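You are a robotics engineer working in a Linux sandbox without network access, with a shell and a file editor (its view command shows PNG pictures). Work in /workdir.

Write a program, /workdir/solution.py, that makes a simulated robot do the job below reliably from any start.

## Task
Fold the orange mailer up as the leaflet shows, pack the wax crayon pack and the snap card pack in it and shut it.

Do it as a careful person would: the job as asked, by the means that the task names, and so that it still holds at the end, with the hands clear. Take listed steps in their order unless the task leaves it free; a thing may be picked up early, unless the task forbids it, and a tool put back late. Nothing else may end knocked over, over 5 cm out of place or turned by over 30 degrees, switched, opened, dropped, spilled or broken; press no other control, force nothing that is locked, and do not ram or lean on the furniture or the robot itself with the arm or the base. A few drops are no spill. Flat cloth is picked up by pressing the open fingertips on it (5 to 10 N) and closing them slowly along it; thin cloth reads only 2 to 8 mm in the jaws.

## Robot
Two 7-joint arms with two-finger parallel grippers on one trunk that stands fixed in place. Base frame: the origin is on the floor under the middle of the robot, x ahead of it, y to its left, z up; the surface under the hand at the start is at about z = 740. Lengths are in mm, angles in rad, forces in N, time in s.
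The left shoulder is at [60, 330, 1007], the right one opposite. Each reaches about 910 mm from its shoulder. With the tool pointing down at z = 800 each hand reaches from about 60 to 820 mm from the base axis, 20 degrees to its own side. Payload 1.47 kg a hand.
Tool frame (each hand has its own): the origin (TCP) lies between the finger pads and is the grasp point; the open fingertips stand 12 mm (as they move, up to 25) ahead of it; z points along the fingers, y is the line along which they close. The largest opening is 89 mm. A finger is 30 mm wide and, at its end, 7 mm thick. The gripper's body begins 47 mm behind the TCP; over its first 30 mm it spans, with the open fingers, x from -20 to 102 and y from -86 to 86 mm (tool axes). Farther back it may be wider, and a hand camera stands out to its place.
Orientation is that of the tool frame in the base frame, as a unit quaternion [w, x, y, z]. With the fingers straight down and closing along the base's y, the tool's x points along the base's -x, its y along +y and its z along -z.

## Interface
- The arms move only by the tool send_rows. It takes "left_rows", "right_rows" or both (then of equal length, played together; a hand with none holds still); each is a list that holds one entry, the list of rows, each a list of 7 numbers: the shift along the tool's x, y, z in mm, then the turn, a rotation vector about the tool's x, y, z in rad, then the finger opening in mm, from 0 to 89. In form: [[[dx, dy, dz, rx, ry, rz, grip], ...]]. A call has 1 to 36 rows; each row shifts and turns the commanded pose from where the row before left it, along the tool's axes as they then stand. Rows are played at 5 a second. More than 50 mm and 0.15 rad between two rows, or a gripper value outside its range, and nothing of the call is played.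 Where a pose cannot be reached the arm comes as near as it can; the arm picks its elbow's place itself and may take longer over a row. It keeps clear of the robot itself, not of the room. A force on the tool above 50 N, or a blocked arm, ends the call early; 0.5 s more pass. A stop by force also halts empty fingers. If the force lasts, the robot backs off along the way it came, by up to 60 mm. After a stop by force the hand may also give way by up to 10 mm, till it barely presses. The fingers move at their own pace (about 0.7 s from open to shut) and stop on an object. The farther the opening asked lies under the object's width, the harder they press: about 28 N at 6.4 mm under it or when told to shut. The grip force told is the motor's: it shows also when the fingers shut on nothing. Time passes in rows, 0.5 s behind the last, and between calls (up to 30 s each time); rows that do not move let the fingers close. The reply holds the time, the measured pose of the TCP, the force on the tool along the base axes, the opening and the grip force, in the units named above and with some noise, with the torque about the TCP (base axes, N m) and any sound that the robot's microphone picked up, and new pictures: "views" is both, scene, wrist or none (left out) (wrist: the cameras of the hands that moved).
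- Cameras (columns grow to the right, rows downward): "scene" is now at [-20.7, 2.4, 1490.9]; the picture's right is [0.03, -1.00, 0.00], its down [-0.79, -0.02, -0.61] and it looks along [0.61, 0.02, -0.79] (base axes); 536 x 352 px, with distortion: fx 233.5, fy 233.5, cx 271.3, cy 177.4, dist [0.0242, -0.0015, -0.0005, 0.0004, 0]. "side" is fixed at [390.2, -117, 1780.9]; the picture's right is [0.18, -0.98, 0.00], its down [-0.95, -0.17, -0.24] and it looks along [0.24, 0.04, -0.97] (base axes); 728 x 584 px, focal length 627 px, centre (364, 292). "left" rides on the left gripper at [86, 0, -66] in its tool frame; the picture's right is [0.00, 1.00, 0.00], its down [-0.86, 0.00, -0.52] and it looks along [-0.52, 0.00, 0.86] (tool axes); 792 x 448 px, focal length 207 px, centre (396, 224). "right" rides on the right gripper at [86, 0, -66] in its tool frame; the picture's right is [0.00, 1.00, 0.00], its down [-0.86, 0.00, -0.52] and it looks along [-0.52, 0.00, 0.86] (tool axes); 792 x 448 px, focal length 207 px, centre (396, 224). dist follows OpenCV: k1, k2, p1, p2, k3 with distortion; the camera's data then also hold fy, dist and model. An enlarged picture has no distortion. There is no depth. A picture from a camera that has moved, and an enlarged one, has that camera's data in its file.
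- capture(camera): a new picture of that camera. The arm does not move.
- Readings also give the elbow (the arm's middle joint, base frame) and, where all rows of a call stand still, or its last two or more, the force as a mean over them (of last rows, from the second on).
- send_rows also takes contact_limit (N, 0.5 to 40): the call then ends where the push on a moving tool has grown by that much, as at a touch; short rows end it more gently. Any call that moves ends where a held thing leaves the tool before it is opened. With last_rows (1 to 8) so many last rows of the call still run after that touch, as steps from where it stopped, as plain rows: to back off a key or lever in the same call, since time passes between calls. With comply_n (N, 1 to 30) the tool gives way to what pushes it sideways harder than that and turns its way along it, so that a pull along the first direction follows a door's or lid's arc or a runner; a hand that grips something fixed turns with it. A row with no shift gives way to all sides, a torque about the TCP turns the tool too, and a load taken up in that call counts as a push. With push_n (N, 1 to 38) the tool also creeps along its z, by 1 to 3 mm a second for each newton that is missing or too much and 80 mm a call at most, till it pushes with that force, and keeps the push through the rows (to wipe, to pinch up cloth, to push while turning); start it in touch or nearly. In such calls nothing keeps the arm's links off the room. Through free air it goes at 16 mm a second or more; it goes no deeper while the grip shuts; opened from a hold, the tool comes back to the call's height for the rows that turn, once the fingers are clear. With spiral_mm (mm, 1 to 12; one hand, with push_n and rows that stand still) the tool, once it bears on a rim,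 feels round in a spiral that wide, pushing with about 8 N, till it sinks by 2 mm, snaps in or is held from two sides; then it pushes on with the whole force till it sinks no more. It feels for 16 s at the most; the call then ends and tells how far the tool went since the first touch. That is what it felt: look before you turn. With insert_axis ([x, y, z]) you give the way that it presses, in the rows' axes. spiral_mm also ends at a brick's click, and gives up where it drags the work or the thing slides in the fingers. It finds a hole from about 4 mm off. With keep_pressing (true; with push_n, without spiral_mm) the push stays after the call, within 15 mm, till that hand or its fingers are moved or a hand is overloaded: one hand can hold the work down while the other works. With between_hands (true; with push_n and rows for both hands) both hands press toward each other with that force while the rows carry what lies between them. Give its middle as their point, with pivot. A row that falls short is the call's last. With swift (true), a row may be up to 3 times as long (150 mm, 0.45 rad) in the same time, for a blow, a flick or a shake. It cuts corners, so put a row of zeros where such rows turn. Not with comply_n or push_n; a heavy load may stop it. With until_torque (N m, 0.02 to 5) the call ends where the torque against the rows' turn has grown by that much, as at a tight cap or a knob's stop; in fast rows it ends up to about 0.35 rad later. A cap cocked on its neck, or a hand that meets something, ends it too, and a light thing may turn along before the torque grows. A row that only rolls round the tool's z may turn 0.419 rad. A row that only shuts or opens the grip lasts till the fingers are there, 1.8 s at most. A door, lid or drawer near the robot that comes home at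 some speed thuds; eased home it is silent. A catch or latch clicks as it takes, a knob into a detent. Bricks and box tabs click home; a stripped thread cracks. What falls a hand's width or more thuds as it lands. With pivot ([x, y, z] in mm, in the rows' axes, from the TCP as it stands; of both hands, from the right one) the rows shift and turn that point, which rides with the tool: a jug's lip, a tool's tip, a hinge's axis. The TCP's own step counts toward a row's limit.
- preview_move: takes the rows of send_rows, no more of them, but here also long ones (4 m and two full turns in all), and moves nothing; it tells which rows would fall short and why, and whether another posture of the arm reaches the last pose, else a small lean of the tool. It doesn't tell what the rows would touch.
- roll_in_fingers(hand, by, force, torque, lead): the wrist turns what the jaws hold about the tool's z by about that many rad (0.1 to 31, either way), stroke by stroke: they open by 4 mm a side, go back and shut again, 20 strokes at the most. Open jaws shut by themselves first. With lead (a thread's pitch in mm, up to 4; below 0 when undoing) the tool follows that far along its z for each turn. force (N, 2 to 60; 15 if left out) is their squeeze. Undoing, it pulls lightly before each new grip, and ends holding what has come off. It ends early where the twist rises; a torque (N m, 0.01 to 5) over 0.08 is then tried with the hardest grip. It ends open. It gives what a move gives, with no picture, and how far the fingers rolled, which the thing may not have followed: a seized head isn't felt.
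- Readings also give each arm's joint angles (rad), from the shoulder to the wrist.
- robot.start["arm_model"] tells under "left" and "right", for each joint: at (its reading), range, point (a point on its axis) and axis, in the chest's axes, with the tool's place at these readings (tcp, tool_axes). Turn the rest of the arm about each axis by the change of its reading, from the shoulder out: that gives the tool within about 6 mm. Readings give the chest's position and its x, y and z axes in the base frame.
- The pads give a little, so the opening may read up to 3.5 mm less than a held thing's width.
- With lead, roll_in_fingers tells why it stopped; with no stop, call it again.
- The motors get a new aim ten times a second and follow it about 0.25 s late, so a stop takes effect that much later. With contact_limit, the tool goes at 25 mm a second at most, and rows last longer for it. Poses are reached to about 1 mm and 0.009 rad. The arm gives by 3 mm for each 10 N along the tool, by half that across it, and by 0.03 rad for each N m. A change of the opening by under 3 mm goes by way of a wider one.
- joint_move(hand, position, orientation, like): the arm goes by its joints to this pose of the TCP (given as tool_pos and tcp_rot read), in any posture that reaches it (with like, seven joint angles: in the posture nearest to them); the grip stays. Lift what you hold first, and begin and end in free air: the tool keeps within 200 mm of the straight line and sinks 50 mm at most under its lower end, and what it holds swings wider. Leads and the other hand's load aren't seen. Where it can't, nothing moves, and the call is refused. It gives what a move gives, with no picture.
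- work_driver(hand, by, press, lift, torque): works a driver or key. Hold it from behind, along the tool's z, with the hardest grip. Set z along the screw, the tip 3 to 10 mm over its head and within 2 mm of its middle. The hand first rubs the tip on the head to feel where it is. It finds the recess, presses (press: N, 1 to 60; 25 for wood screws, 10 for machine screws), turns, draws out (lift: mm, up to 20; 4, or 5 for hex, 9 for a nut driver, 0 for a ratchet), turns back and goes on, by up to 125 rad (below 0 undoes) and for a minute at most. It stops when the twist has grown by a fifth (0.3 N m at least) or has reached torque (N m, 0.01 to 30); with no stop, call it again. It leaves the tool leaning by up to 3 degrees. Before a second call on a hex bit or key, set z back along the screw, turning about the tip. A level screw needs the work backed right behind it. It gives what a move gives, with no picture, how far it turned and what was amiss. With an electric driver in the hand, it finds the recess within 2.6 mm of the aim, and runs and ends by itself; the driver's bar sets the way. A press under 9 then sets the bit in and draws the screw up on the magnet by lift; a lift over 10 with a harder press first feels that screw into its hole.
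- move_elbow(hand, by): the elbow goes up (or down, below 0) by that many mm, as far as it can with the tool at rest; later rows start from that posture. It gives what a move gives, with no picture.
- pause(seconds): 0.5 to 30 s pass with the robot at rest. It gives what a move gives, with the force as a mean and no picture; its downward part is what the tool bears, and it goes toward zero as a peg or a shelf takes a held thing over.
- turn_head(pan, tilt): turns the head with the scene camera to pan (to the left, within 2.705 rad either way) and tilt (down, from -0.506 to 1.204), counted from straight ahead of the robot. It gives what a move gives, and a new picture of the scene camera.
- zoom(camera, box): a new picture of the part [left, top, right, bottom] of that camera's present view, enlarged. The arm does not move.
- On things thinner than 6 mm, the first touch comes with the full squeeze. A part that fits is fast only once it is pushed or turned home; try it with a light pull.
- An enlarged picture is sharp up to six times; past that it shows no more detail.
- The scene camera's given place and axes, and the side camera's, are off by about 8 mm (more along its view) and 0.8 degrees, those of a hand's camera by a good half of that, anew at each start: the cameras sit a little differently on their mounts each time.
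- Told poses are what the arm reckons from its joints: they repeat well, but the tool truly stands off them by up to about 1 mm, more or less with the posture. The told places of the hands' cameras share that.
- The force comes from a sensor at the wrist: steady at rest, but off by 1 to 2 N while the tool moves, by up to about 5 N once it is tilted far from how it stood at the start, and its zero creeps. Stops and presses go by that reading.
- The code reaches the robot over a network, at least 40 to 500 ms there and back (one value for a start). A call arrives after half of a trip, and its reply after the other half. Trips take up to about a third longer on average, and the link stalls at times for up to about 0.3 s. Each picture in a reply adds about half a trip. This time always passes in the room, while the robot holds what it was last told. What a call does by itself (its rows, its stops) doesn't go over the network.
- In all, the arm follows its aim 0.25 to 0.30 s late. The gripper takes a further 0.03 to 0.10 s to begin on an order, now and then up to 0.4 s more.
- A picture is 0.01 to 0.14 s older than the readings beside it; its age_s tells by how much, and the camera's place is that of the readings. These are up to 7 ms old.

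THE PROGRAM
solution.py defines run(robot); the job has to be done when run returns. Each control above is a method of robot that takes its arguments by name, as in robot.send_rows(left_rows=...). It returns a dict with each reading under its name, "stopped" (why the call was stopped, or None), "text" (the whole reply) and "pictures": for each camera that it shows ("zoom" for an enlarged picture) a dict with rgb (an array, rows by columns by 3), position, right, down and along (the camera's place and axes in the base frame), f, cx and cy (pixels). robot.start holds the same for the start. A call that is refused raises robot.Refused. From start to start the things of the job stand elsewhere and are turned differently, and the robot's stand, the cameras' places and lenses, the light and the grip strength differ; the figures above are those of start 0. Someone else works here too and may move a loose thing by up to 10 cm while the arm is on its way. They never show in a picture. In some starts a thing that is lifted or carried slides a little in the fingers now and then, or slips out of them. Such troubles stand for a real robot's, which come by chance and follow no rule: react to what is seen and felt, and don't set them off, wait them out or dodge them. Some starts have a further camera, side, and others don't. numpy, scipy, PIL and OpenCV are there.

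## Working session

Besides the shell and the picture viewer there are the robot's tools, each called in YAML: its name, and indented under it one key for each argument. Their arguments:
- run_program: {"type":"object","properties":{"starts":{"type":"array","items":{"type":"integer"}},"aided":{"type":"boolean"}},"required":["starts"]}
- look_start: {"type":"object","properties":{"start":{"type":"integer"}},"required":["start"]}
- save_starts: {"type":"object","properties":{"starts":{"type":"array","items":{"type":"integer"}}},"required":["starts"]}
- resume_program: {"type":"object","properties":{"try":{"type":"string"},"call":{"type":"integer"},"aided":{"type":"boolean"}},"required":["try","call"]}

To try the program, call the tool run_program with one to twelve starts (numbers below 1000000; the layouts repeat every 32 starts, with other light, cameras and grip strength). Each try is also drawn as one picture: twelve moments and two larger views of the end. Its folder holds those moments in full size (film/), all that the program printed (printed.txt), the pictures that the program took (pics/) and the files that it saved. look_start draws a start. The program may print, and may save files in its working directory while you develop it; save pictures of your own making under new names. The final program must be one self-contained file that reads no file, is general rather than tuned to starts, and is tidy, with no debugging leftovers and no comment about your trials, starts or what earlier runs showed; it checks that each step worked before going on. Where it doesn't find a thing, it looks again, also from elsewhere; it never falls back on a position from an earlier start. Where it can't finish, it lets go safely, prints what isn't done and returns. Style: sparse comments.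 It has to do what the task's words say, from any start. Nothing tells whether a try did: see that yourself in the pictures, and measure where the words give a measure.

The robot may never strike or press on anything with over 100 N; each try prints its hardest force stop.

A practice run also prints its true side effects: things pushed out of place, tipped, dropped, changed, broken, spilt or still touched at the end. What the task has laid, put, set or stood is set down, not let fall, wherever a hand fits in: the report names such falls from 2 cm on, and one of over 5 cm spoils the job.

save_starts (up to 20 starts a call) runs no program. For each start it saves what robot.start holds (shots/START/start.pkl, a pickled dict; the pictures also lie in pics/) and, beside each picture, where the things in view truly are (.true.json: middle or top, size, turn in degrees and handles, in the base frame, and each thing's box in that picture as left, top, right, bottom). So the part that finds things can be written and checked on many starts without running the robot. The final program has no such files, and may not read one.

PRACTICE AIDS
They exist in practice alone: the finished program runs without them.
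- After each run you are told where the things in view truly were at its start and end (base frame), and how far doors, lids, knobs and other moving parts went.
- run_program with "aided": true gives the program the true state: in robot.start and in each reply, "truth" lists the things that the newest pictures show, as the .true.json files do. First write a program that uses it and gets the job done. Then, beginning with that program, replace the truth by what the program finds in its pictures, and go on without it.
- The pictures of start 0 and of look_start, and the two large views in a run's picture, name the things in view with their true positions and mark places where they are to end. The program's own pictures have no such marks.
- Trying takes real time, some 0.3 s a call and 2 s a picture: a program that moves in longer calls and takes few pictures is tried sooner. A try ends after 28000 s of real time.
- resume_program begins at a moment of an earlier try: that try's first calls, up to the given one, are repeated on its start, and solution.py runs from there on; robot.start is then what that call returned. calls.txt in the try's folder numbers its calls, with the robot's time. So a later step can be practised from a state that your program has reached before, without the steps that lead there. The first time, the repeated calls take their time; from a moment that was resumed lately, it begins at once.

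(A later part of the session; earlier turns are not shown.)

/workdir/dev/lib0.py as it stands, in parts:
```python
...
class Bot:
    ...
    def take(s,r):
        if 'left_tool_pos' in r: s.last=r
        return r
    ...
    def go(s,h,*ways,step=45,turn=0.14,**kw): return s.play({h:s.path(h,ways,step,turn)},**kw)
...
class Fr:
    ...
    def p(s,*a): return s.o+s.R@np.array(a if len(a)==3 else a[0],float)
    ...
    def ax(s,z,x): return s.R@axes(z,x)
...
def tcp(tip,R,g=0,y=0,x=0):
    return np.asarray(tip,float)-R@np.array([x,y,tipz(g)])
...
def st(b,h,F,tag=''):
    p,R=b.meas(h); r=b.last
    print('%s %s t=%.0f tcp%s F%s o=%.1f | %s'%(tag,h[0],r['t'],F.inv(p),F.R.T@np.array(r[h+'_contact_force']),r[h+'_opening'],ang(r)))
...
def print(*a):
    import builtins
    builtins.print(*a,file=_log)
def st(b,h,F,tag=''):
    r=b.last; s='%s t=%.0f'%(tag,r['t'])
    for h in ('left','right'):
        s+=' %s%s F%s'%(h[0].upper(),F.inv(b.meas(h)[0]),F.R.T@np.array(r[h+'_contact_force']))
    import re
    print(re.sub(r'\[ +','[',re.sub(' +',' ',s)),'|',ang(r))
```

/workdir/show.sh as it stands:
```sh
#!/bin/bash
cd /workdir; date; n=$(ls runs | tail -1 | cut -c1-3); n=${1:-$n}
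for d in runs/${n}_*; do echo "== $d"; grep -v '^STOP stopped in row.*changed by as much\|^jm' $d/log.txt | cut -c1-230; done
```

```bash
/workdir/show.sh
```

```text
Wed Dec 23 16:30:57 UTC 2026
== runs/014_start14
params 30 4 3
hold t=12 L[-12.7 0.9 24.2] F[-2.5 -4.5 20. ] R[382.1 -158.4 259.8] F[-0.1 0. 0. ] | [573.0, 85.0, 741.0] y-89.0 t0 | 
before t=18 L[-12.7 0.1 24.2] F[-2.6 -4.7 20.7] R[215.4 0. 32.4] F[-0.1 -0.2 0.1] | [573.0, 85.0, 741.0] y-89.0 t0 | 
touch t=20 L[-12.9 0. 25.6] F[-0.7 -1. 3.4] R[215.2 -0.4 26.3] F[0.3 -0.1 0.6] | [573.0, 85.0, 741.0] y-89.0 t0 | 
repress t=21 L[-12.7 1.6 24.3] F[-2.7 -5.5 16.6] R[215.2 -0.5 26.4] F[0.1 -0. 0.1] | [575.0, 84.0, 741.0] y-89.0 t0 | 
edge t=22 L[-12.7 1.8 24.3] F[-2.6 -5.4 16.6] R[210.7 -0.2 26.4] F[5.7 -1.2 1.3] | [575.0, 84.0, 741.0] y-89.0 t0 | 
up 6 t=24 L[-12.7 1.9 24.3] F[-3. -5.3 16.8] R[209.6 -0.2 39. ] F[4.3 -0.6 0.2] | [575.0, 84.0, 741.0] y-89.0 t0 | RI=3 RO=2 RT=4
up 15 t=25 L[-12.7 1.9 24.3] F[-2.6 -4.6 15.9] R[204.8 0. 60.2] F[3.1 0.3 0.9] | [575.0, 84.0, 741.0] y-89.0 t0 | RI=7 RO=8 RT=8
up 30 t=27 L[-12.7 2.1 24.3] F[-2.5 -4.6 16.1] R[189.4 0.2 91.4] F[0.2 0.1 -0.3] | [575.0, 84.0, 741.0] y-89.0 t0 | RI=-1 RO=1 RT=-1
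off t=28 L[-12.7 2.1 24.3] F[-2.1 -4.2 15.5] R[215.9 -0.5 170.2] F[0.5 -0.4 -0.8] | [575.0, 84.0, 741.0] y-89.0 t0 | RI=-1 RO=1 RT=-1
before t=33 L[-13.2 0.4 24.6] F[-2.3 -4.2 16. ] R[30.8 -111. 31.8] F[0.3 -0. -0.2] | [575.0, 84.0, 741.0] y-89.0 t0 | RO=1 RT=-1
touch t=34 L[-13.4 0.4 25.6] F[-0.6 -0.7 3.7] R[30.4 -110.8 26.4] F[0.5 -0.3 0.8] | [575.0, 84.0, 741.0] y-89.0 t0 | RO=1 RT=-1
repress t=35 L[-13.1 1.6 24.4] F[-2.7 -5.4 15.2] R[30.4 -110.8 26.4] F[0.1 -0. 0.1] | [576.0, 84.0, 741.0] y-89.0 t0 | RO=1 RT=-1
edge t=37 L[-12.8 2.6 24.6] F[-1.8 -3.1 14. ] R[29.9 -104. 26.1] F[1. -3. 1.] | [577.0, 84.0, 741.0] y-89.0 t0 | RO=1 RT=-1
up 6 t=38 L[-12.6 3. 24.6] F[-1.4 -2.4 13.7] R[30.3 -102.2 32.7] F[0.2 -0.2 -0.1] | [578.0, 84.0, 741.0] y-89.0 t0 | FW=1 RO=1
up 15 t=40 L[-12.6 3. 24.6] F[-1.4 -2.3 13.7] R[30. -100.1 42.7] F[0.2 -0.1 -0.3] | [578.0, 84.0, 741.0] y-89.0 t0 | FW=1 RO=1
up 30 t=41 L[-12.6 3. 24.6] F[-1.4 -2.2 13.6] R[30.6 -94.1 56.8] F[0.2 -0.1 -0.1] | [578.0, 84.0, 741.0] y-89.0 t0 | FW=1 RO=1
off t=43 L[-12.6 3.1 24.6] F[-1.4 -2.3 13.9] R[30.2 -119.2 137.4] F[0.3 -0.1 0.1] | [578.0, 84.0, 741.0] y-89.0 t0 | FW=1 RO=1
64.50619602203369
== runs/014_start15
params 0 0 3
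hold t=12 L[-12.4 0.7 24.6] F[-0.6 -4.8 20.1] R[350.3 -76.8 260.7] F[-0.2 -0.1 -0.1] | [557.0, 31.0, 741.0] y-100.0 t0 | 
before t=17 L[-13.2 -0.5 24.6] F[-0.8 -4.5 19.9] R[234.3 -0.4 30.4] F[0.1 -0.7 0.1] | [557.0, 31.0, 741.0] y-100.0 t0 | 
touch t=19 L[-13.2 -0.1 26.2] F[-1. -1.4 2.6] R[234.8 -0.3 24.1] F[0.2 -0.3 0.4] | [557.0, 31.0, 741.0] y-100.0 t0 | 
repress t=20 L[-12.6 1.8 25. ] F[-2. -5.5 15.2] R[234.8 -0.4 24.3] F[0.1 0. 0. ] | [559.0, 30.0, 741.0] y-100.0 t0 | 
edge t=21 L[-12.7 1.8 25. ] F[-1.1 -4.9 14.7] R[230.3 -0.2 24.4] F[5.8 0.1 1.1] | [559.0, 30.0, 741.0] y-100.0 t0 | 
up 6 t=23 L[-12.7 1.9 25. ] F[-1. -4.7 14.7] R[229.2 -0.1 37. ] F[5.3 0.4 0.2] | [559.0, 30.0, 741.0] y-100.0 t0 | RI=4 RO=2 RT=4
up 15 t=24 L[-12.7 1.9 25. ] F[-1.2 -4.6 14.8] R[224.7 -0.1 57.6] F[4. 0.3 1. ] | [559.0, 30.0, 741.0] y-100.0 t0 | RI=7 RO=8 RT=8
up 30 t=26 L[-12.7 2. 25. ] F[-1.2 -4.4 14.3] R[208.8 -0.7 89.1] F[-0.1 0.2 -0.1] | [559.0, 30.0, 741.0] y-100.0 t0 | RI=-1 RO=1 RT=-1
off t=27 L[-12.7 2. 25. ] F[-1.1 -4.7 15. ] R[234.2 -0.6 169.4] F[-0. -0.4 0.2] | [559.0, 30.0, 741.0] y-100.0 t0 | RI=-1 RO=1 RT=-1
before t=31 L[-13.3 -0. 25. ] F[-1.4 -4.4 14.7] R[29.7 -129.7 30.6] F[-0.6 -0.2 0.4] | [559.0, 30.0, 741.0] y-100.0 t0 | RO=1 RT=-1
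touch t=33 L[-13.5 0.2 26. ] F[-0.7 -1.7 3. ] R[30. -129.8 24.1] F[-0.1 -0.1 0.1] | [559.0, 30.0, 741.0] y-100.0 t0 | RO=1 RT=-1
repress t=34 L[-13. 1.5 24.7] F[-1.2 -6.8 15.9] R[30.1 -129.9 24.3] F[-0.2 -0.2 0.3] | [560.0, 29.0, 741.0] y-100.0 t0 | RO=1 RT=-1
edge t=35 L[-13.4 2.6 24.8] F[-1. -4.8 15. ] R[30. -123.5 24.3] F[0.9 -3.2 1.7] | [561.0, 29.0, 741.0] y-100.0 t0 | RO=1 RT=-1
up 6 t=37 L[-13.2 3. 24.8] F[-0.8 -4.1 14.5] R[30.3 -121.8 30.5] F[-0.4 -0.1 0.1] | [561.0, 29.0, 741.0] y-100.0 t0 | FW=1 RO=1 RT=-1
up 15 t=38 L[-13.2 3. 24.8] F[-0.7 -4.4 14.8] R[30.1 -119.8 40.6] F[-0.1 0.3 0.1] | [561.0, 29.0, 741.0] y-100.0 t0 | FW=1 RO=1 RT=-1
up 30 t=40 L[-13.2 3. 24.8] F[-0.7 -4.3 14.5] R[30.8 -113.2 55.2] F[-0.1 0.1 0. ] | [561.0, 29.0, 741.0] y-100.0 t0 | FW=1 RO=1 RT=-1
off t=41 L[-13.2 3. 24.8] F[-0.7 -4.7 14.6] R[30.2 -139.1 135.5] F[0.1 -0.1 -0.1] | [561.0, 29.0, 741.0] y-100.0 t0 | FW=1 RO=1 RT=-1
60.56865572929382
== runs/014_start25
params 0 8 3
hold t=12 L[-12.2 1.6 24.4] F[-2.3 -3.8 19.5] R[329.2 -136.3 260.8] F[-0.1 0.1 -0.1] | [546.0, 33.0, 741.0] y-88.0 t0 | 
before t=18 L[-13.2 0.7 24.4] F[-2. -2.1 19.2] R[237.3 0. 29.7] F[-0.5 0.1 0.2] | [546.0, 33.0, 741.0] y-88.0 t0 | 
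touch t=19 L[-13.4 0.7 25.5] F[-0.7 -0.8 3.6] R[238.2 0.1 24.5] F[-0.3 0.4 0.5] | [546.0, 33.0, 741.0] y-88.0 t0 | 
repress t=20 L[-13.2 1.4 24.4] F[-3.6 -5.9 16.6] R[238.1 -0.1 24.7] F[-0.2 0.6 0.1] | [547.0, 33.0, 741.0] y-88.0 t0 | 
edge t=22 L[-13.1 1.5 24.4] F[-3.7 -5.6 16.2] R[230.5 1.2 26. ] F[2. 0. 3.2] | [547.0, 33.0, 741.0] y-88.0 t0 | 
up 6 t=23 L[-13.1 1.6 24.4] F[-3.6 -6. 16.3] R[229. -0.1 38.1] F[-0.2 0.5 0. ] | [547.0, 33.0, 741.0] y-88.0 t0 | 
up 15 t=25 L[-13.1 1.7 24.4] F[-3.2 -5.3 16. ] R[225.8 -0.2 57.7] F[-0.3 0.5 0.1] | [547.0, 33.0, 741.0] y-88.0 t0 | 
up 30 t=26 L[-13. 1.7 24.4] F[-2.9 -5.4 16.2] R[212.7 -0. 89.3] F[-0.3 0.6 0. ] | [547.0, 33.0, 741.0] y-88.0 t0 | 
off t=28 L[-12.9 1.8 24.4] F[-3.2 -4.6 15.6] R[238. -0.1 169.6] F[-0.4 0.5 -0.4] | [547.0, 33.0, 741.0] y-88.0 t0 | 
before t=33 L[-12.9 0.8 24.4] F[-3.1 -5.5 16.4] R[29.3 -133.2 29.4] F[-0.2 0.3 -0.3] | [547.0, 32.0, 741.0] y-88.0 t0 | 
touch t=34 L[-12.9 0.8 25.6] F[-0.6 -0.8 3.5] R[30.2 -133.5 24.3] F[-0.3 0.1 -0.1] | [547.0, 33.0, 741.0] y-88.0 t0 | 
repress t=35 L[-12.7 1.6 24.4] F[-2.9 -5.3 15.8] R[30.3 -133.6 24.3] F[0. 0.2 -0.1] | [548.0, 32.0, 741.0] y-88.0 t0 | 
edge t=37 L[-12.6 1.7 24.4] F[-3. -5.3 15.7] R[29.5 -125.7 25.9] F[0. -2. 3.2] | [548.0, 32.0, 741.0] y-88.0 t0 | 
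up 6 t=38 L[-12.5 1.7 24.4] F[-3.2 -5.2 16.2] R[30.5 -124.9 30.8] F[0. 0.1 -0.3] | [548.0, 32.0, 741.0] y-88.0 t0 | 
up 15 t=40 L[-12.5 1.8 24.4] F[-2.9 -5. 15.8] R[30.1 -123.5 40.6] F[0. 0.1 -0.2] | [548.0, 32.0, 741.0] y-88.0 t0 | 
up 30 t=41 L[-12.5 1.8 24.4] F[-3.2 -5.1 15.6] R[30.1 -117.2 55.6] F[0.2 0.2 -0.2] | [548.0, 32.0, 741.0] y-88.0 t0 | 
off t=43 L[-12.4 1.8 24.4] F[-3.2 -4.8 15.8] R[30. -142.7 135.4] F[0. 0.1 0. ] | [548.0, 32.0, 741.0] y-88.0 t0 | 
67.67098808288574
```

```bash
cd /workdir; ls; ls dev runs; cat dev/lib0.py; cat show.sh
```

```text
dev
pics
runs
shots
show.sh
solution.py
start0
tmp
dev:
e1.py
e2.py
e3.py
e4.py
e5.py
e6.py
lib0.py
util.py

runs:
003_start0
004_start1
005_start15
006_start15
007_start15
008_start16
009_start16
010_start16
011_start16
012_start16
013_start14
013_start15
013_start25
014_start14
014_start15
014_start25
import numpy as np, cv2, pickle, time
from scipy.spatial.transform import Rotation as Rot
np.set_printoptions(precision=1, suppress=True, linewidth=200)
def unit(v):
    v=np.asarray(v,float); return v/np.linalg.norm(v)
def quat2R(q): return Rot.from_quat([q[1],q[2],q[3],q[0]]).as_matrix()
def R2quat(R):
    x,y,z,w=Rot.from_matrix(R).as_quat(); return [float(w),float(x),float(y),float(z)]
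def rv(v): return Rot.from_rotvec(v).as_matrix()
def axes(z,x):
    z=unit(z); x=np.asarray(x,float); x=unit(x-z*(x@z)); return np.stack([x,np.cross(z,x),z],1)
DOWN=axes([0,0,-1],[-1,0,0])
class Bot:
    def __init__(s,robot):
        s.r=robot; s.last=robot.start; s.cmd={}; s.grip={}
        for h in('left','right'):
            s.sync(h); s.grip[h]=float(np.clip(s.last[h+'_opening'],0,89))
    def meas(s,h): return np.array(s.last[h+'_tool_pos'],float),quat2R(s.last[h+'_tcp_rot'])
    def sync(s,h): s.cmd[h]=s.meas(h)
    def take(s,r):
        if 'left_tool_pos' in r: s.last=r
        return r
    def path(s,h,ways,step=45,turn=0.14):
        p,R=s.cmd[h]; g=s.grip[h]; out=[]
        for w in ways:
            q=np.asarray(w[0],float); Q=R if len(w)<2 or w[1] is None else w[1]; g2=g if len(w)<3 or w[2] is None else w[2]
            d=Rot.from_matrix(R.T@Q).as_rotvec()
            n=max(1,int(np.ceil(max(np.linalg.norm(q-p)/step,np.linalg.norm(d)/turn))))
            for i in range(1,n+1): out.append((p+(q-p)*i/n,R@rv(d*i/n),g2))
            p,R,g=q,Q,g2
        return out
    def play(s,paths,**kw):
        n=max(len(v) for v in paths.values())
        paths={h:v+[v[-1]]*(n-len(v)) for h,v in paths.items()}
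        for k in range(0,n,36):
            a={}
            for h,v in paths.items():
                p,R=s.cmd[h]; rows=[]
                for q,Q,g in v[k:k+36]:
                    rows.append([float(x) for x in (*(R.T@(q-p)),*Rot.from_matrix(R.T@Q).as_rotvec(),g)]); p,R=q,Q
                a[h+'_rows']=[rows]; s.cmd[h]=(p,R); s.grip[h]=g
            r=s.take(s.r.send_rows(**a,**kw))
            if r['stopped']:
                print('STOP',r['stopped'])
                for h in paths: s.sync(h)
                break
        return r
    def go(s,h,*ways,step=45,turn=0.14,**kw): return s.play({h:s.path(h,ways,step,turn)},**kw)
    def rep(s,h,tag=''):
        p,R=s.meas(h); q,Q=s.cmd[h]
        print(tag,h,'t',s.last['t'],'pos',p,'err',p-q,'rot err %.3f'%np.linalg.norm(Rot.from_matrix(R.T@Q).as_rotvec()),'F',s.last[h+'_contact_force'],'T',s.last[h+'_ft_torque'],'open',s.last[h+'_opening'],s.last[h+'_grasp_force'])
SHORT={'front wall':'FW','back wall':'BW','left front ear':'LFE','right front ear':'RFE','left back ear':'LBE','right back ear':'RBE','left outer wall':'LO','right outer wall':'RO','left wall top':'LT','right wall top':'RT','left inner wall':'LI','right inner wall':'RI','left lid wing':'LW','right lid wing':'RW'}
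def truth(r):
    return {t['name']:t for t in r.get('truth',[])}
def ang(r):
    T=truth(r); s=''
    m=T.get('orange mailer')
    if m: s+='%s y%s t%s | '%(m['centre'],m['yaw'],m['tilt'])
    s+=' '.join('%s=%.0f'%(SHORT.get(n[14:],n[14:]),t['now']) for n,t in sorted(T.items()) if 'now' in t and abs(t['now'])>0.5)
    return s
class Fr:
    def __init__(s,o,yaw):
        s.o=np.array([o[0],o[1],740.0]); s.R=rv([0,0,yaw]); s.yaw=yaw
    def p(s,*a): return s.o+s.R@np.array(a if len(a)==3 else a[0],float)
    def d(s,*a): return s.R@np.array(a if len(a)==3 else a[0],float)
    def ax(s,z,x): return s.R@axes(z,x)
    def inv(s,P): return s.R.T@(np.asarray(P)-s.o)
def tipz(g):
    y=g/2+26.0-35.0
    return 59.1+np.sqrt(55.0**2-y*y)+61-150
def tcp(tip,R,g=0,y=0,x=0):
    return np.asarray(tip,float)-R@np.array([x,y,tipz(g)])
def zoomat(robot,cam,pic,P,half):
    d=np.asarray(P)-pic['position']; z=d@pic['along']; u=pic['f']*(d@pic['right'])/z+pic['cx']; v=pic['f']*(d@pic['down'])/z+pic['cy']
    H,W=pic['rgb'].shape[:2]; w=min(half*pic['f']/z,W/2); h=w*H/W
    u=np.clip(u,w,W-w); v=np.clip(v,h,H-h)
    return robot.zoom(camera=cam,box=[int(u-w),int(v-h),int(u+w),int(v+h)])
class Kin:
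    def __init__(s,start,h):
        m=start['arm_model'][h]; C=np.array(start['chest axes'],float).T; c=np.array(start['chest position'],float)
        s.at=np.array(m['at']); s.lo,s.hi=np.array(m['range']).T
        s.pt=np.array(m['point'])@C.T+c; s.ax=np.array([unit(a) for a in np.array(m['axis'])@C.T])
        s.p=C@np.array(m['tcp'])+c; s.R=Rot.from_matrix(C@np.array(m['tool_axes']).T).as_matrix()
        s.K=[np.array([[0,-a[2],a[1]],[a[2],0,-a[0]],[-a[1],a[0],0]]) for a in s.ax]; s.K2=[k@k for k in s.K]
    def fk(s,q):
        R=np.eye(3); t=np.zeros(3); P=np.empty((7,3)); A=np.empty((7,3))
        for i in range(7):
            P[i]=R@s.pt[i]+t; A[i]=R@s.ax[i]; d=q[i]-s.at[i]
            R=R@(np.eye(3)+np.sin(d)*s.K[i]+(1-np.cos(d))*s.K2[i]); t=P[i]-R@s.pt[i]
        return R@s.p+t,R@s.R,P,A
    def ik(s,p,R,q,rest=None,n=40):
        q=np.array(q,float)
        for it in range(n):
            a,Ra,P,A=s.fk(q)
            e=np.r_[(p-a)/300,Rot.from_matrix(R@Ra.T).as_rotvec()]
            err=np.linalg.norm(e)
            if err<1e-3 and (rest is None or it>8): break
            J=np.vstack([np.cross(A,a-P).T/300,A.T])
            Ji=J.T@np.linalg.inv(J@J.T+2e-3*np.eye(6))
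            dq=Ji@e
            if rest is not None and it<n-8: dq+=(np.eye(7)-np.linalg.pinv(J)@J)@(0.3*(rest-q))*(it<=7)
            q=np.clip(q+dq*min(1,0.5/max(1e-9,np.abs(dq).max())),s.lo+0.03,s.hi-0.03)
        return q,err
def posture(k,h,p,R):
    sh=k.pt[0]; az=np.arctan2(p[1]-sh[1],p[0]-sh[0]); sg=-1 if h=='left' else 1
    best=None
    for q7 in (0,-2,2):
        for q5 in (0,-1.2,1.2):
            seed=np.array([sg*az,0.3,0,1.6,q5,1.2,q7])
            q,e=k.ik(p,R,seed,rest=np.array([sg*az,0.3,0,1.6,0,1.2,0]))
            c=(e>2e-3)*100+e+abs(q[2])+0.5*abs(q[4])+0.3*abs(q[6])+3*max(0,abs(q[6])-2.6)+2*(q[5]<0)
            if best is None or c<best[0]: best=(c,q)
    return best[1]
def jm(b,h,p,R):
    k=Kin(b.r.start,h) if 'arm_model' in b.r.start else Kin(ST,h); q=posture(k,h,p,R)
    r=b.take(b.r.joint_move(hand=h,position=[float(x) for x in p],orientation=R2quat(R),like=[float(x) for x in q]))
    b.cmd[h]=(np.array(p,float),R)
    print('jm',h,np.round(q,2),r[h+'_joint angles'],r['stopped'])
    return r
def st(b,h,F,tag=''):
    p,R=b.meas(h); r=b.last
    print('%s %s t=%.0f tcp%s F%s o=%.1f | %s'%(tag,h[0],r['t'],F.inv(p),F.R.T@np.array(r[h+'_contact_force']),r[h+'_opening'],ang(r)))
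def true_frame(r):
    T=truth(r); m=T['orange mailer']; yaw=np.radians(m['yaw']); c=np.array(m['centre'][:2],float)
    return Fr(c,yaw)
def hold(b,h,F,u,v,R,g=0,N=22,far=True):
    if far:
        jm(b,h,tcp(F.p(u,v,150),R,g),R)
    b.go(h,(tcp(F.p(u,v,60),R,g),R,g),(tcp(F.p(u,v,14),R,g),))
    b.go(h,(tcp(F.p(u,v,-5),R,g),),step=3,contact_limit=3)
    for i in range(3):
        f=np.array(b.last[h+'_contact_force']); d=np.array([0.25*f[0],0.25*f[1],-0.4*(N-f[2])])
        if i and abs(N-f[2])<4 and np.hypot(*f[:2])<2: break
        b.go(h,(b.cmd[h][0]+d,))
    st(b,h,F,'hold')
_log=open('log.txt','w',buffering=1) if __name__!='lib0' else None
def print(*a):
    import builtins
    builtins.print(*a,file=_log)
def st(b,h,F,tag=''):
    r=b.last; s='%s t=%.0f'%(tag,r['t'])
    for h in ('left','right'):
        s+=' %s%s F%s'%(h[0].upper(),F.inv(b.meas(h)[0]),F.R.T@np.array(r[h+'_contact_force']))
    import re
    print(re.sub(r'\[ +','[',re.sub(' +',' ',s)),'|',ang(r))
#!/bin/bash
cd /workdir; date; n=$(ls runs | tail -1 | cut -c1-3); n=${1:-$n}
for d in runs/${n}_*; do echo "== $d"; grep -v '^STOP stopped in row.*changed by as much\|^jm' $d/log.txt | cut -c1-230; done
```

```bash
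cd /workdir; cat dev/e6.py; cat dev/e5.py; cat dev/util.py
```

```text
def run(robot):
    b=Bot(robot); t0=time.time(); F=true_frame(robot.start)
    yaw=round(np.degrees(F.yaw)); g,tilt,over={-100:(0,0,3),-89:(30,4,3),-88:(0,8,3),-98:(30,-3,3)}[yaw]
    print('params',g,tilt,over)
    b.go('right',([420,-300,1000],))
    hold(b,'left',F,0,0,F.ax([0.6,0,-1],[0,1,0])); hp=b.cmd['left'][0].copy()
    for name,E,d,L in (('side',(223.5,0),(-1,0),130),('front',(30,-119),(0,1),62)):
        F=Fr(true_frame(b.last).o,F.yaw)
        d=np.array([*d,0.]); E=np.array([*E,0.]); th=np.radians(tilt); Z=np.array([0,0,1.])
        side=np.cross(d,Z); side*=1 if side@[1,1,0]>0 else -1
        R=F.ax(d*np.sin(th)-Z*np.cos(th),side); sg=np.sign(R[:,1]@F.d(d)); y=sg*6 if g==0 else -sg*g/2
        at=lambda P:tcp(F.p(P),R,g,y=y)
        jm(b,'right',at(E-5*d+100*Z),R)
        b.go('right',(at(E-5*d+50*Z),R,g),(at(E-5*d+6*Z),)); st(b,'right',F,'before')
        b.go('right',(at(E-5*d-5*Z),),step=2,contact_limit=2); st(b,'right',F,'touch')
        b.sync('left'); b.go('left',(b.cmd['left'][0]-[0,0,max(0,22-b.last['left_contact_force'][2])*0.45],)); st(b,'left',F,'repress')
        b.go('right',(b.cmd['right'][0]+F.d(d)*(5+over),),step=2); st(b,'right',F,'edge')
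        p0=b.cmd['right'][0]
        for a0,a1 in ((0,6),(6,15),(15,30)):
            b.go('right',*[(p0+F.d(d*L*(1-np.cos(a))+Z*L*np.sin(a)),) for a in np.radians(np.linspace(a0,a1,5)[1:])]); st(b,'right',F,'up %d'%a1)
        b.go('right',(b.cmd['right'][0]-F.d(d)*25,),(b.cmd['right'][0]-F.d(d)*25+80*Z,)); st(b,'right',F,'off')
    print(time.time()-t0)
def run(robot):
    import os
    print(os.getcwd(), list(robot.start.keys()))
    b=Bot(robot); t0=time.time()
    F=Fr([462,111],np.radians(-96))
    g=0; s=np.radians(45)
    zt=np.array([0,np.cos(s),-np.sin(s)]); R=F.ax(zt,[1,0,0]); ys=np.sign(R[2,1])*6
    b.grip['left']=b.grip['right']=0
    def at(v,z,ys=ys): return tcp(F.p(28,v,z),R,g,y=ys),R,g
    def arc(a):
        a=np.radians(a); w=np.array([0,-np.cos(a),np.sin(a)]); n=np.array([0,-np.sin(a),-np.cos(a)])
        P=np.array([0,-57,1.3])+1.3*n+(62*w+7*zt if a<s else 42*w)
        return at(P[1],P[2],ys if a<s+np.pi/2 else -ys)
    a0=60
    for a1,w in ((100,0),(135,20),(60,0),(135,0),(145,0),(155,0),(165,0),(175,0),(60,0)):
        r=b.go('right',*[arc(a) for a in np.linspace(a0,a1,int(abs(a1-a0)/8)+2)[1:]]); st(b,'right',F,'fold %d '%a1); a0=a1
        if w: r=b.take(robot.pause(seconds=w)); st(b,'right',F,'  later')
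    r=b.take(robot.pause(seconds=2)); st(b,'right',F,'  later')
    print(time.time()-t0)
import json,glob,numpy as np,cv2,sys,os
def load(f):
    p=json.load(open(f.replace('.png','.json')))
    for k in('position','right','down','along'): p[k]=np.array(p[k])
    p['rgb']=cv2.imread(f)[...,::-1].copy(); return p
def proj(p,P):
    d=P-np.asarray(p['position']); z=d@np.asarray(p['along']); x=d@np.asarray(p['right'])/z; y=d@np.asarray(p['down'])/z
    if 'dist' in p:
        k1,k2,p1,p2,k3=p['dist']; r2=x*x+y*y; g=1+k1*r2+k2*r2*r2+k3*r2**3
        x,y=x*g+2*p1*x*y+p2*(r2+2*x*x), y*g+p1*(r2+2*y*y)+2*p2*x*y
    return np.stack([p['f']*x+p['cx'],p.get('fy',p['f'])*y+p['cy']],-1)
def plane(p,o,eu,ev,ur,vr,s):
    us=np.arange(ur[0],ur[1],1/s); vs=np.arange(vr[1],vr[0],-1/s)
    P=np.asarray(o,float)+us[None,:,None]*np.asarray(eu,float)+vs[:,None,None]*np.asarray(ev,float)
    uv=proj(p,P).astype(np.float32)
    return cv2.remap(p['rgb'],uv[...,0],uv[...,1],cv2.INTER_LINEAR)
def grid(im,ur,vr,s,step=10,lab=20):
    im=im.copy(); ov=im.copy()
    for u in range(int(np.ceil(ur[0]/step))*step,int(ur[1]),step):
        x=int(round((u-ur[0])*s)); cv2.line(ov,(x,0),(x,im.shape[0]),(0,0,255) if u%50==0 else (255,255,255),1)
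    for v in range(int(np.ceil(vr[0]/step))*step,int(vr[1]),step):
        y=int(round((vr[1]-v)*s)); cv2.line(ov,(0,y),(im.shape[1],y),(0,0,255) if v%50==0 else (255,255,255),1)
    im=cv2.addWeighted(im,0.7,ov,0.3,0)
    for u in range(int(np.ceil(ur[0]/lab))*lab,int(ur[1]),lab): cv2.putText(im,str(u),(int((u-ur[0])*s)-10,12),0,0.4,(255,255,0),1)
    for v in range(int(np.ceil(vr[0]/lab))*lab,int(vr[1]),lab): cv2.putText(im,str(v),(2,int((vr[1]-v)*s)+4),0,0.4,(255,255,0),1)
    return im
def sheet(files,out,cols=3,w=640):
    ims=[]
    for f in files:
        i=cv2.imread(f); i=cv2.resize(i,(w,int(i.shape[0]*w/i.shape[1])),interpolation=cv2.INTER_AREA); cv2.putText(i,os.path.basename(f)[:-4],(4,16),0,0.55,(0,255,255),1); ims.append(i)
    H=max(i.shape[0] for i in ims); ims=[np.pad(i,((0,H-i.shape[0]),(0,0),(0,0))) for i in ims]
    while len(ims)%cols: ims.append(np.zeros_like(ims[0]))
    cv2.imwrite(out,np.vstack([np.hstack(ims[k:k+cols]) for k in range(0,len(ims),cols)]))
```

View /workdir/start0/pics/000_side.png

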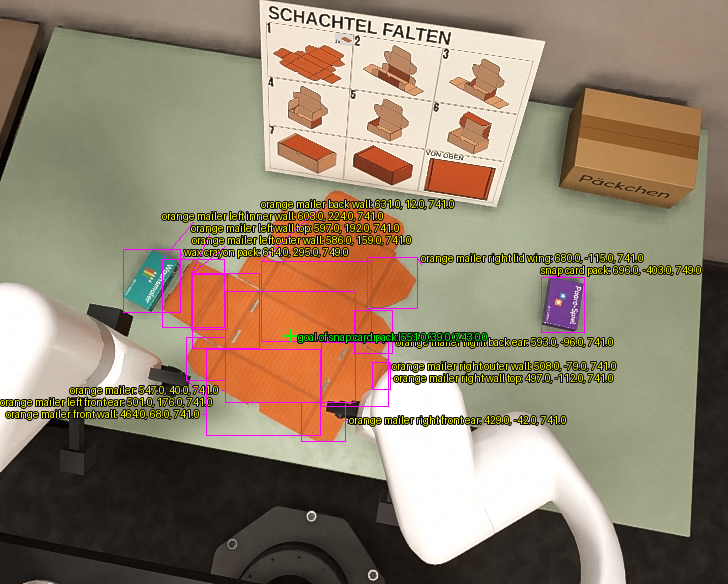

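```bash
cd /workdir; ./show.sh 011 | tail -22; ./show.sh 012 | tail -14
cat > dev/e7.py <<'EOF'
def run(robot):
    b=Bot(robot); t0=time.time()
    F=Fr([462,111],np.radians(-96))
    g=0; s=np.radians(45)
    zt=np.array([0,np.cos(s),-np.sin(s)]); R=F.ax(zt,[1,0,0]); ys=np.sign(R[2,1])*6
    b.grip['left']=b.grip['right']=0
    def at(v,z,ys=ys): return tcp(F.p(28,v,z),R,g,y=ys),R,g
    def arc(a):
        a=np.radians(a); w=np.array([0,-np.cos(a),np.sin(a)]); n=np.array([0,-np.sin(a),-np.cos(a)])
        P=np.array([0,-57,1.3])+1.3*n+(62*w+7*zt if a<s else 42*w)
        return at(P[1],P[2],ys if a<s+np.pi/2 else -ys)
    a0=60
    for a1,w in ((120,(1,)),(100,(1,)),(80,(1,)),(45,(1,)),(120,(1,5,10,15)),(45,(1,)),(120,(1,30,30)),(45,(1,30))):
        r=b.go('right',*[arc(a) for a in np.linspace(a0,a1,int(abs(a1-a0)/12)+2)[1:]]); a0=a1
        for x in w: r=b.take(robot.pause(seconds=x)); st(b,'right',F,'a=%d'%a1)
    print(time.time()-t0)
EOF
cat dev/lib0.py dev/e7.py > solution.py
```

```text
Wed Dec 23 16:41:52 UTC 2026
== runs/011_start16
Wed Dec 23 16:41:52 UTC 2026
== runs/012_start16grep: runs/011_start16/log.txt: No such file or directory
grep: runs/012_start16/log.txt: No such file or directory
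```

resume_program:
  try: "011_start16"
  call: 22
  aided: true

```text
start 16: the program ran to its end; ended at 188 s after 22 calls; force stops 0; side effects: gift mailer is still touched; picture: runs/015_start16/film.png
truly, at the start (base frame, mm): orange mailer middle [456.0, 112.0, 741.0], turned -96.0 degrees; wax crayon pack middle [617.0, 381.0, 749.0], turned 65.0 degrees; orange mailer inside top [460.0, 112.0, 743.0], turned -96.0 degrees; snap card pack middle [570.0, -372.0, 749.0], turned 159.0 degrees; orange mailer left wall top middle [473.0, 271.0, 741.0], turned to 0.0 degrees (shut 90.0, open 0.0); orange mailer left inner wall middle [476.0, 305.0, 741.0], turned to 0.0 degrees (shut 90.0, open 0.0); orange mailer left outer wall middle [469.0, 237.0, 741.0], turned to -0.0 degrees (shut 90.0, open 0.0); orange mailer left front ear middle [382.0, 236.0, 741.0], turned to -0.0 degrees (shut 90.0, open 0.0); orange mailer left back ear middle [554.0, 218.0, 741.0], turned to 0.0 degrees (shut 90.0, open 0.0); orange mailer right inner wall middle [436.0, -81.0, 741.0], turned to 0.0 degrees (shut 90.0, open 0.0); orange mailer right wall top middle [440.0, -47.0, 741.0], turned to 0.0 degrees (shut 90.0, open 0.0); orange mailer right outer wall middle [443.0, -12.0, 741.0], turned to -0.0 degrees (shut 90.0, open 0.0); orange mailer right back ear middle [530.0, -11.0, 741.0], turned to 0.0 degrees (shut 90.0, open 0.0); orange mailer right front ear middle [358.0, 7.0, 741.0], turned to -0.0 degrees (shut 90.0, open 0.0); orange mailer front wall middle [369.0, 121.0, 741.0], turned to -0.0 degrees (shut 90.0, open 0.0); orange mailer back wall middle [544.0, 103.0, 741.0], turned to -0.0 degrees (shut 90.0, open 0.0)
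truly, at the end (base frame, mm): orange mailer middle [462.0, 111.0, 741.0], turned -96.0 degrees; wax crayon pack middle [617.0, 381.0, 749.0], turned 65.0 degrees; orange mailer inside top [466.0, 111.0, 743.0], turned -96.0 degrees; snap card pack middle [570.0, -372.0, 749.0], turned 159.0 degrees; orange mailer front wall middle [395.0, 118.0, 771.0], turned to 70.3 degrees (shut 90.0, open 0.0); orange mailer back wall middle [549.0, 101.0, 741.0], turned to 0.0 degrees (shut 90.0, open 0.0); orange mailer right front ear middle [382.0, 4.0, 770.0], turned to -0.9 degrees (shut 90.0, open 0.0); orange mailer right back ear middle [535.0, -13.0, 742.0], turned to 0.0 degrees (shut 90.0, open 0.0); orange mailer right outer wall middle [448.0, -13.0, 742.0], turned to 0.1 degrees (shut 90.0, open 0.0); orange mailer right wall top middle [444.0, -48.0, 742.0], turned to -0.0 degrees (shut 90.0, open 0.0); orange mailer lid middle [635.0, 92.0, 742.0], turned to -0.0 degrees (shut 90.0, open 0.0); orange mailer left front ear middle [408.0, 233.0, 770.0], turned to -0.9 degrees (shut 90.0, open 0.0); orange mailer left back ear middle [561.0, 216.0, 742.0], turned to 0.1 degrees (shut 90.0, open 0.0); orange mailer left outer wall middle [476.0, 235.0, 742.0], turned to 0.0 degrees (shut 90.0, open 0.0); orange mailer right lid wing middle [624.0, -13.0, 742.0], turned to 0.0 degrees (shut 90.0, open 0.0); orange mailer right inner wall middle [440.0, -82.0, 742.0], turned to -0.0 degrees (shut 90.0, open 0.0)
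truly, parts that move: orange mailer left wall top turns from 90 (shut) to 0 (open) degrees: 0 at the start, 0 to 0 on the way, 0 at the end; orange mailer left inner wall turns from 90 (shut) to 0 (open) degrees: 0 at the start, 0 to 0 on the way, 0 at the end; orange mailer left outer wall turns from 90 (shut) to 0 (open) degrees: -0 at the start, -0 to -0 on the way, 0 at the end; orange mailer left front ear turns from 90 (shut) to 0 (open) degrees: -0 at the start, -1 to -0 on the way, -0.9 at the end; orange mailer left back ear turns from 90 (shut) to 0 (open) degrees: 0 at the start, 0 to 0.2 on the way, 0.1 at the end; orange mailer right inner wall turns from 90 (shut) to 0 (open) degrees: 0 at the start, 0 to 0 on the way, -0 at the end; orange mailer right wall top turns from 90 (shut) to 0 (open) degrees: 0 at the start, 0 to 0 on the way, -0 at the end; orange mailer right outer wall turns from 90 (shut) to 0 (open) degrees: -0 at the start, -0 to 0.1 on the way, 0.1 at the end
```

```bash
cd /workdir; ./show.sh
```

```text
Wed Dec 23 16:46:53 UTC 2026
== runs/015_start16
a=120 t=42 L[25.5 33.7 24.7] F[-0.3 0.6 18.1] R[27.5 -58.7 52.1] F[1. -3.2 0.4] | [462.0, 111.0, 741.0] y-96.0 t0 | FW=119 LFE=-1 RFE=-1
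a=100 t=44 L[25.5 33.8 24.6] F[-0.3 0.6 18.3] R[28.3 -71.8 56.4] F[0.3 -1.1 1. ] | [462.0, 111.0, 741.0] y-96.0 t0 | FW=100 LFE=-1 RFE=-1
a=80 t=48 L[25.5 33.7 24.6] F[-0.3 0.4 18.2] R[27.7 -86. 55.9] F[0.2 -0.8 0. ] | [462.0, 111.0, 741.0] y-96.0 t0 | FW=83 LFE=-1 RFE=-1
a=45 t=50 L[25.5 33.7 24.6] F[-0.5 0.6 18.4] R[28. -107.6 43.3] F[0.2 -0.1 0.3] | [462.0, 111.0, 741.0] y-96.0 t0 | FW=70 LFE=-1 RFE=-1
a=120 t=54 L[25.5 33.7 24.7] F[-0.3 0.7 18.2] R[27.7 -57.7 52. ] F[-0.9 -3. 0.8] | [462.0, 111.0, 741.0] y-96.0 t0 | FW=120 LFE=-1 RFE=-1
a=120 t=60 L[25.6 33.8 24.7] F[-0.3 0.7 18.1] R[27.8 -57.7 52. ] F[-0.7 -2.9 0.8] | [462.0, 111.0, 741.0] y-96.0 t0 | FW=120 LFE=-1 RFE=-1
a=120 t=70 L[25.6 33.8 24.7] F[-0.1 0.9 18. ] R[27.9 -57.6 52.1] F[-0.5 -2.9 1. ] | [462.0, 111.0, 741.0] y-96.0 t0 | FW=120 LFE=-1 RFE=-1
a=120 t=86 L[25.7 33.8 24.7] F[-0.1 0.8 18.1] R[28. -57.5 52.1] F[-0.3 -2.7 1.1] | [462.0, 111.0, 741.0] y-96.0 t0 | FW=120 LFE=-1 RFE=-1
a=45 t=89 L[25.7 33.8 24.7] F[0. 0.8 18.1] R[27.8 -107.9 43.1] F[0.4 -0.1 0. ] | [462.0, 111.0, 741.0] y-96.0 t0 | FW=70 LFE=-1 RFE=-1
a=120 t=93 L[25.7 33.8 24.7] F[0.1 1. 18. ] R[27.8 -57.7 51.9] F[-0.7 -2.4 0.9] | [462.0, 111.0, 741.0] y-96.0 t0 | FW=120 LFE=-1 RFE=-1
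a=120 t=123 L[25.8 33.8 24.7] F[0.2 0.9 17.9] R[28.2 -57.9 51.9] F[-0.1 -1.3 2. ] | [462.0, 111.0, 741.0] y-96.0 t0 | FW=120 LFE=-1 RFE=-1
a=120 t=154 L[25.9 33.8 24.7] F[0.1 0.8 18.1] R[28.3 -57.9 51.8] F[0.2 -1.6 1.7] | [462.0, 111.0, 741.0] y-96.0 t0 | FW=120 LFE=-1 RFE=-1
a=45 t=157 L[25.9 33.8 24.7] F[0.1 0.8 18.2] R[28.1 -107.8 43.4] F[0.3 0.2 0.3] | [462.0, 111.0, 741.0] y-96.0 t0 | FW=70 LFE=-1 RFE=-1
a=45 t=188 L[25.9 33.7 24.7] F[0.2 0.8 18.2] R[28.1 -107.8 43.4] F[0.1 -0.3 0.2] | [462.0, 111.0, 741.0] y-96.0 t0 | FW=70 LFE=-1 RFE=-1
208.5538489818573
```

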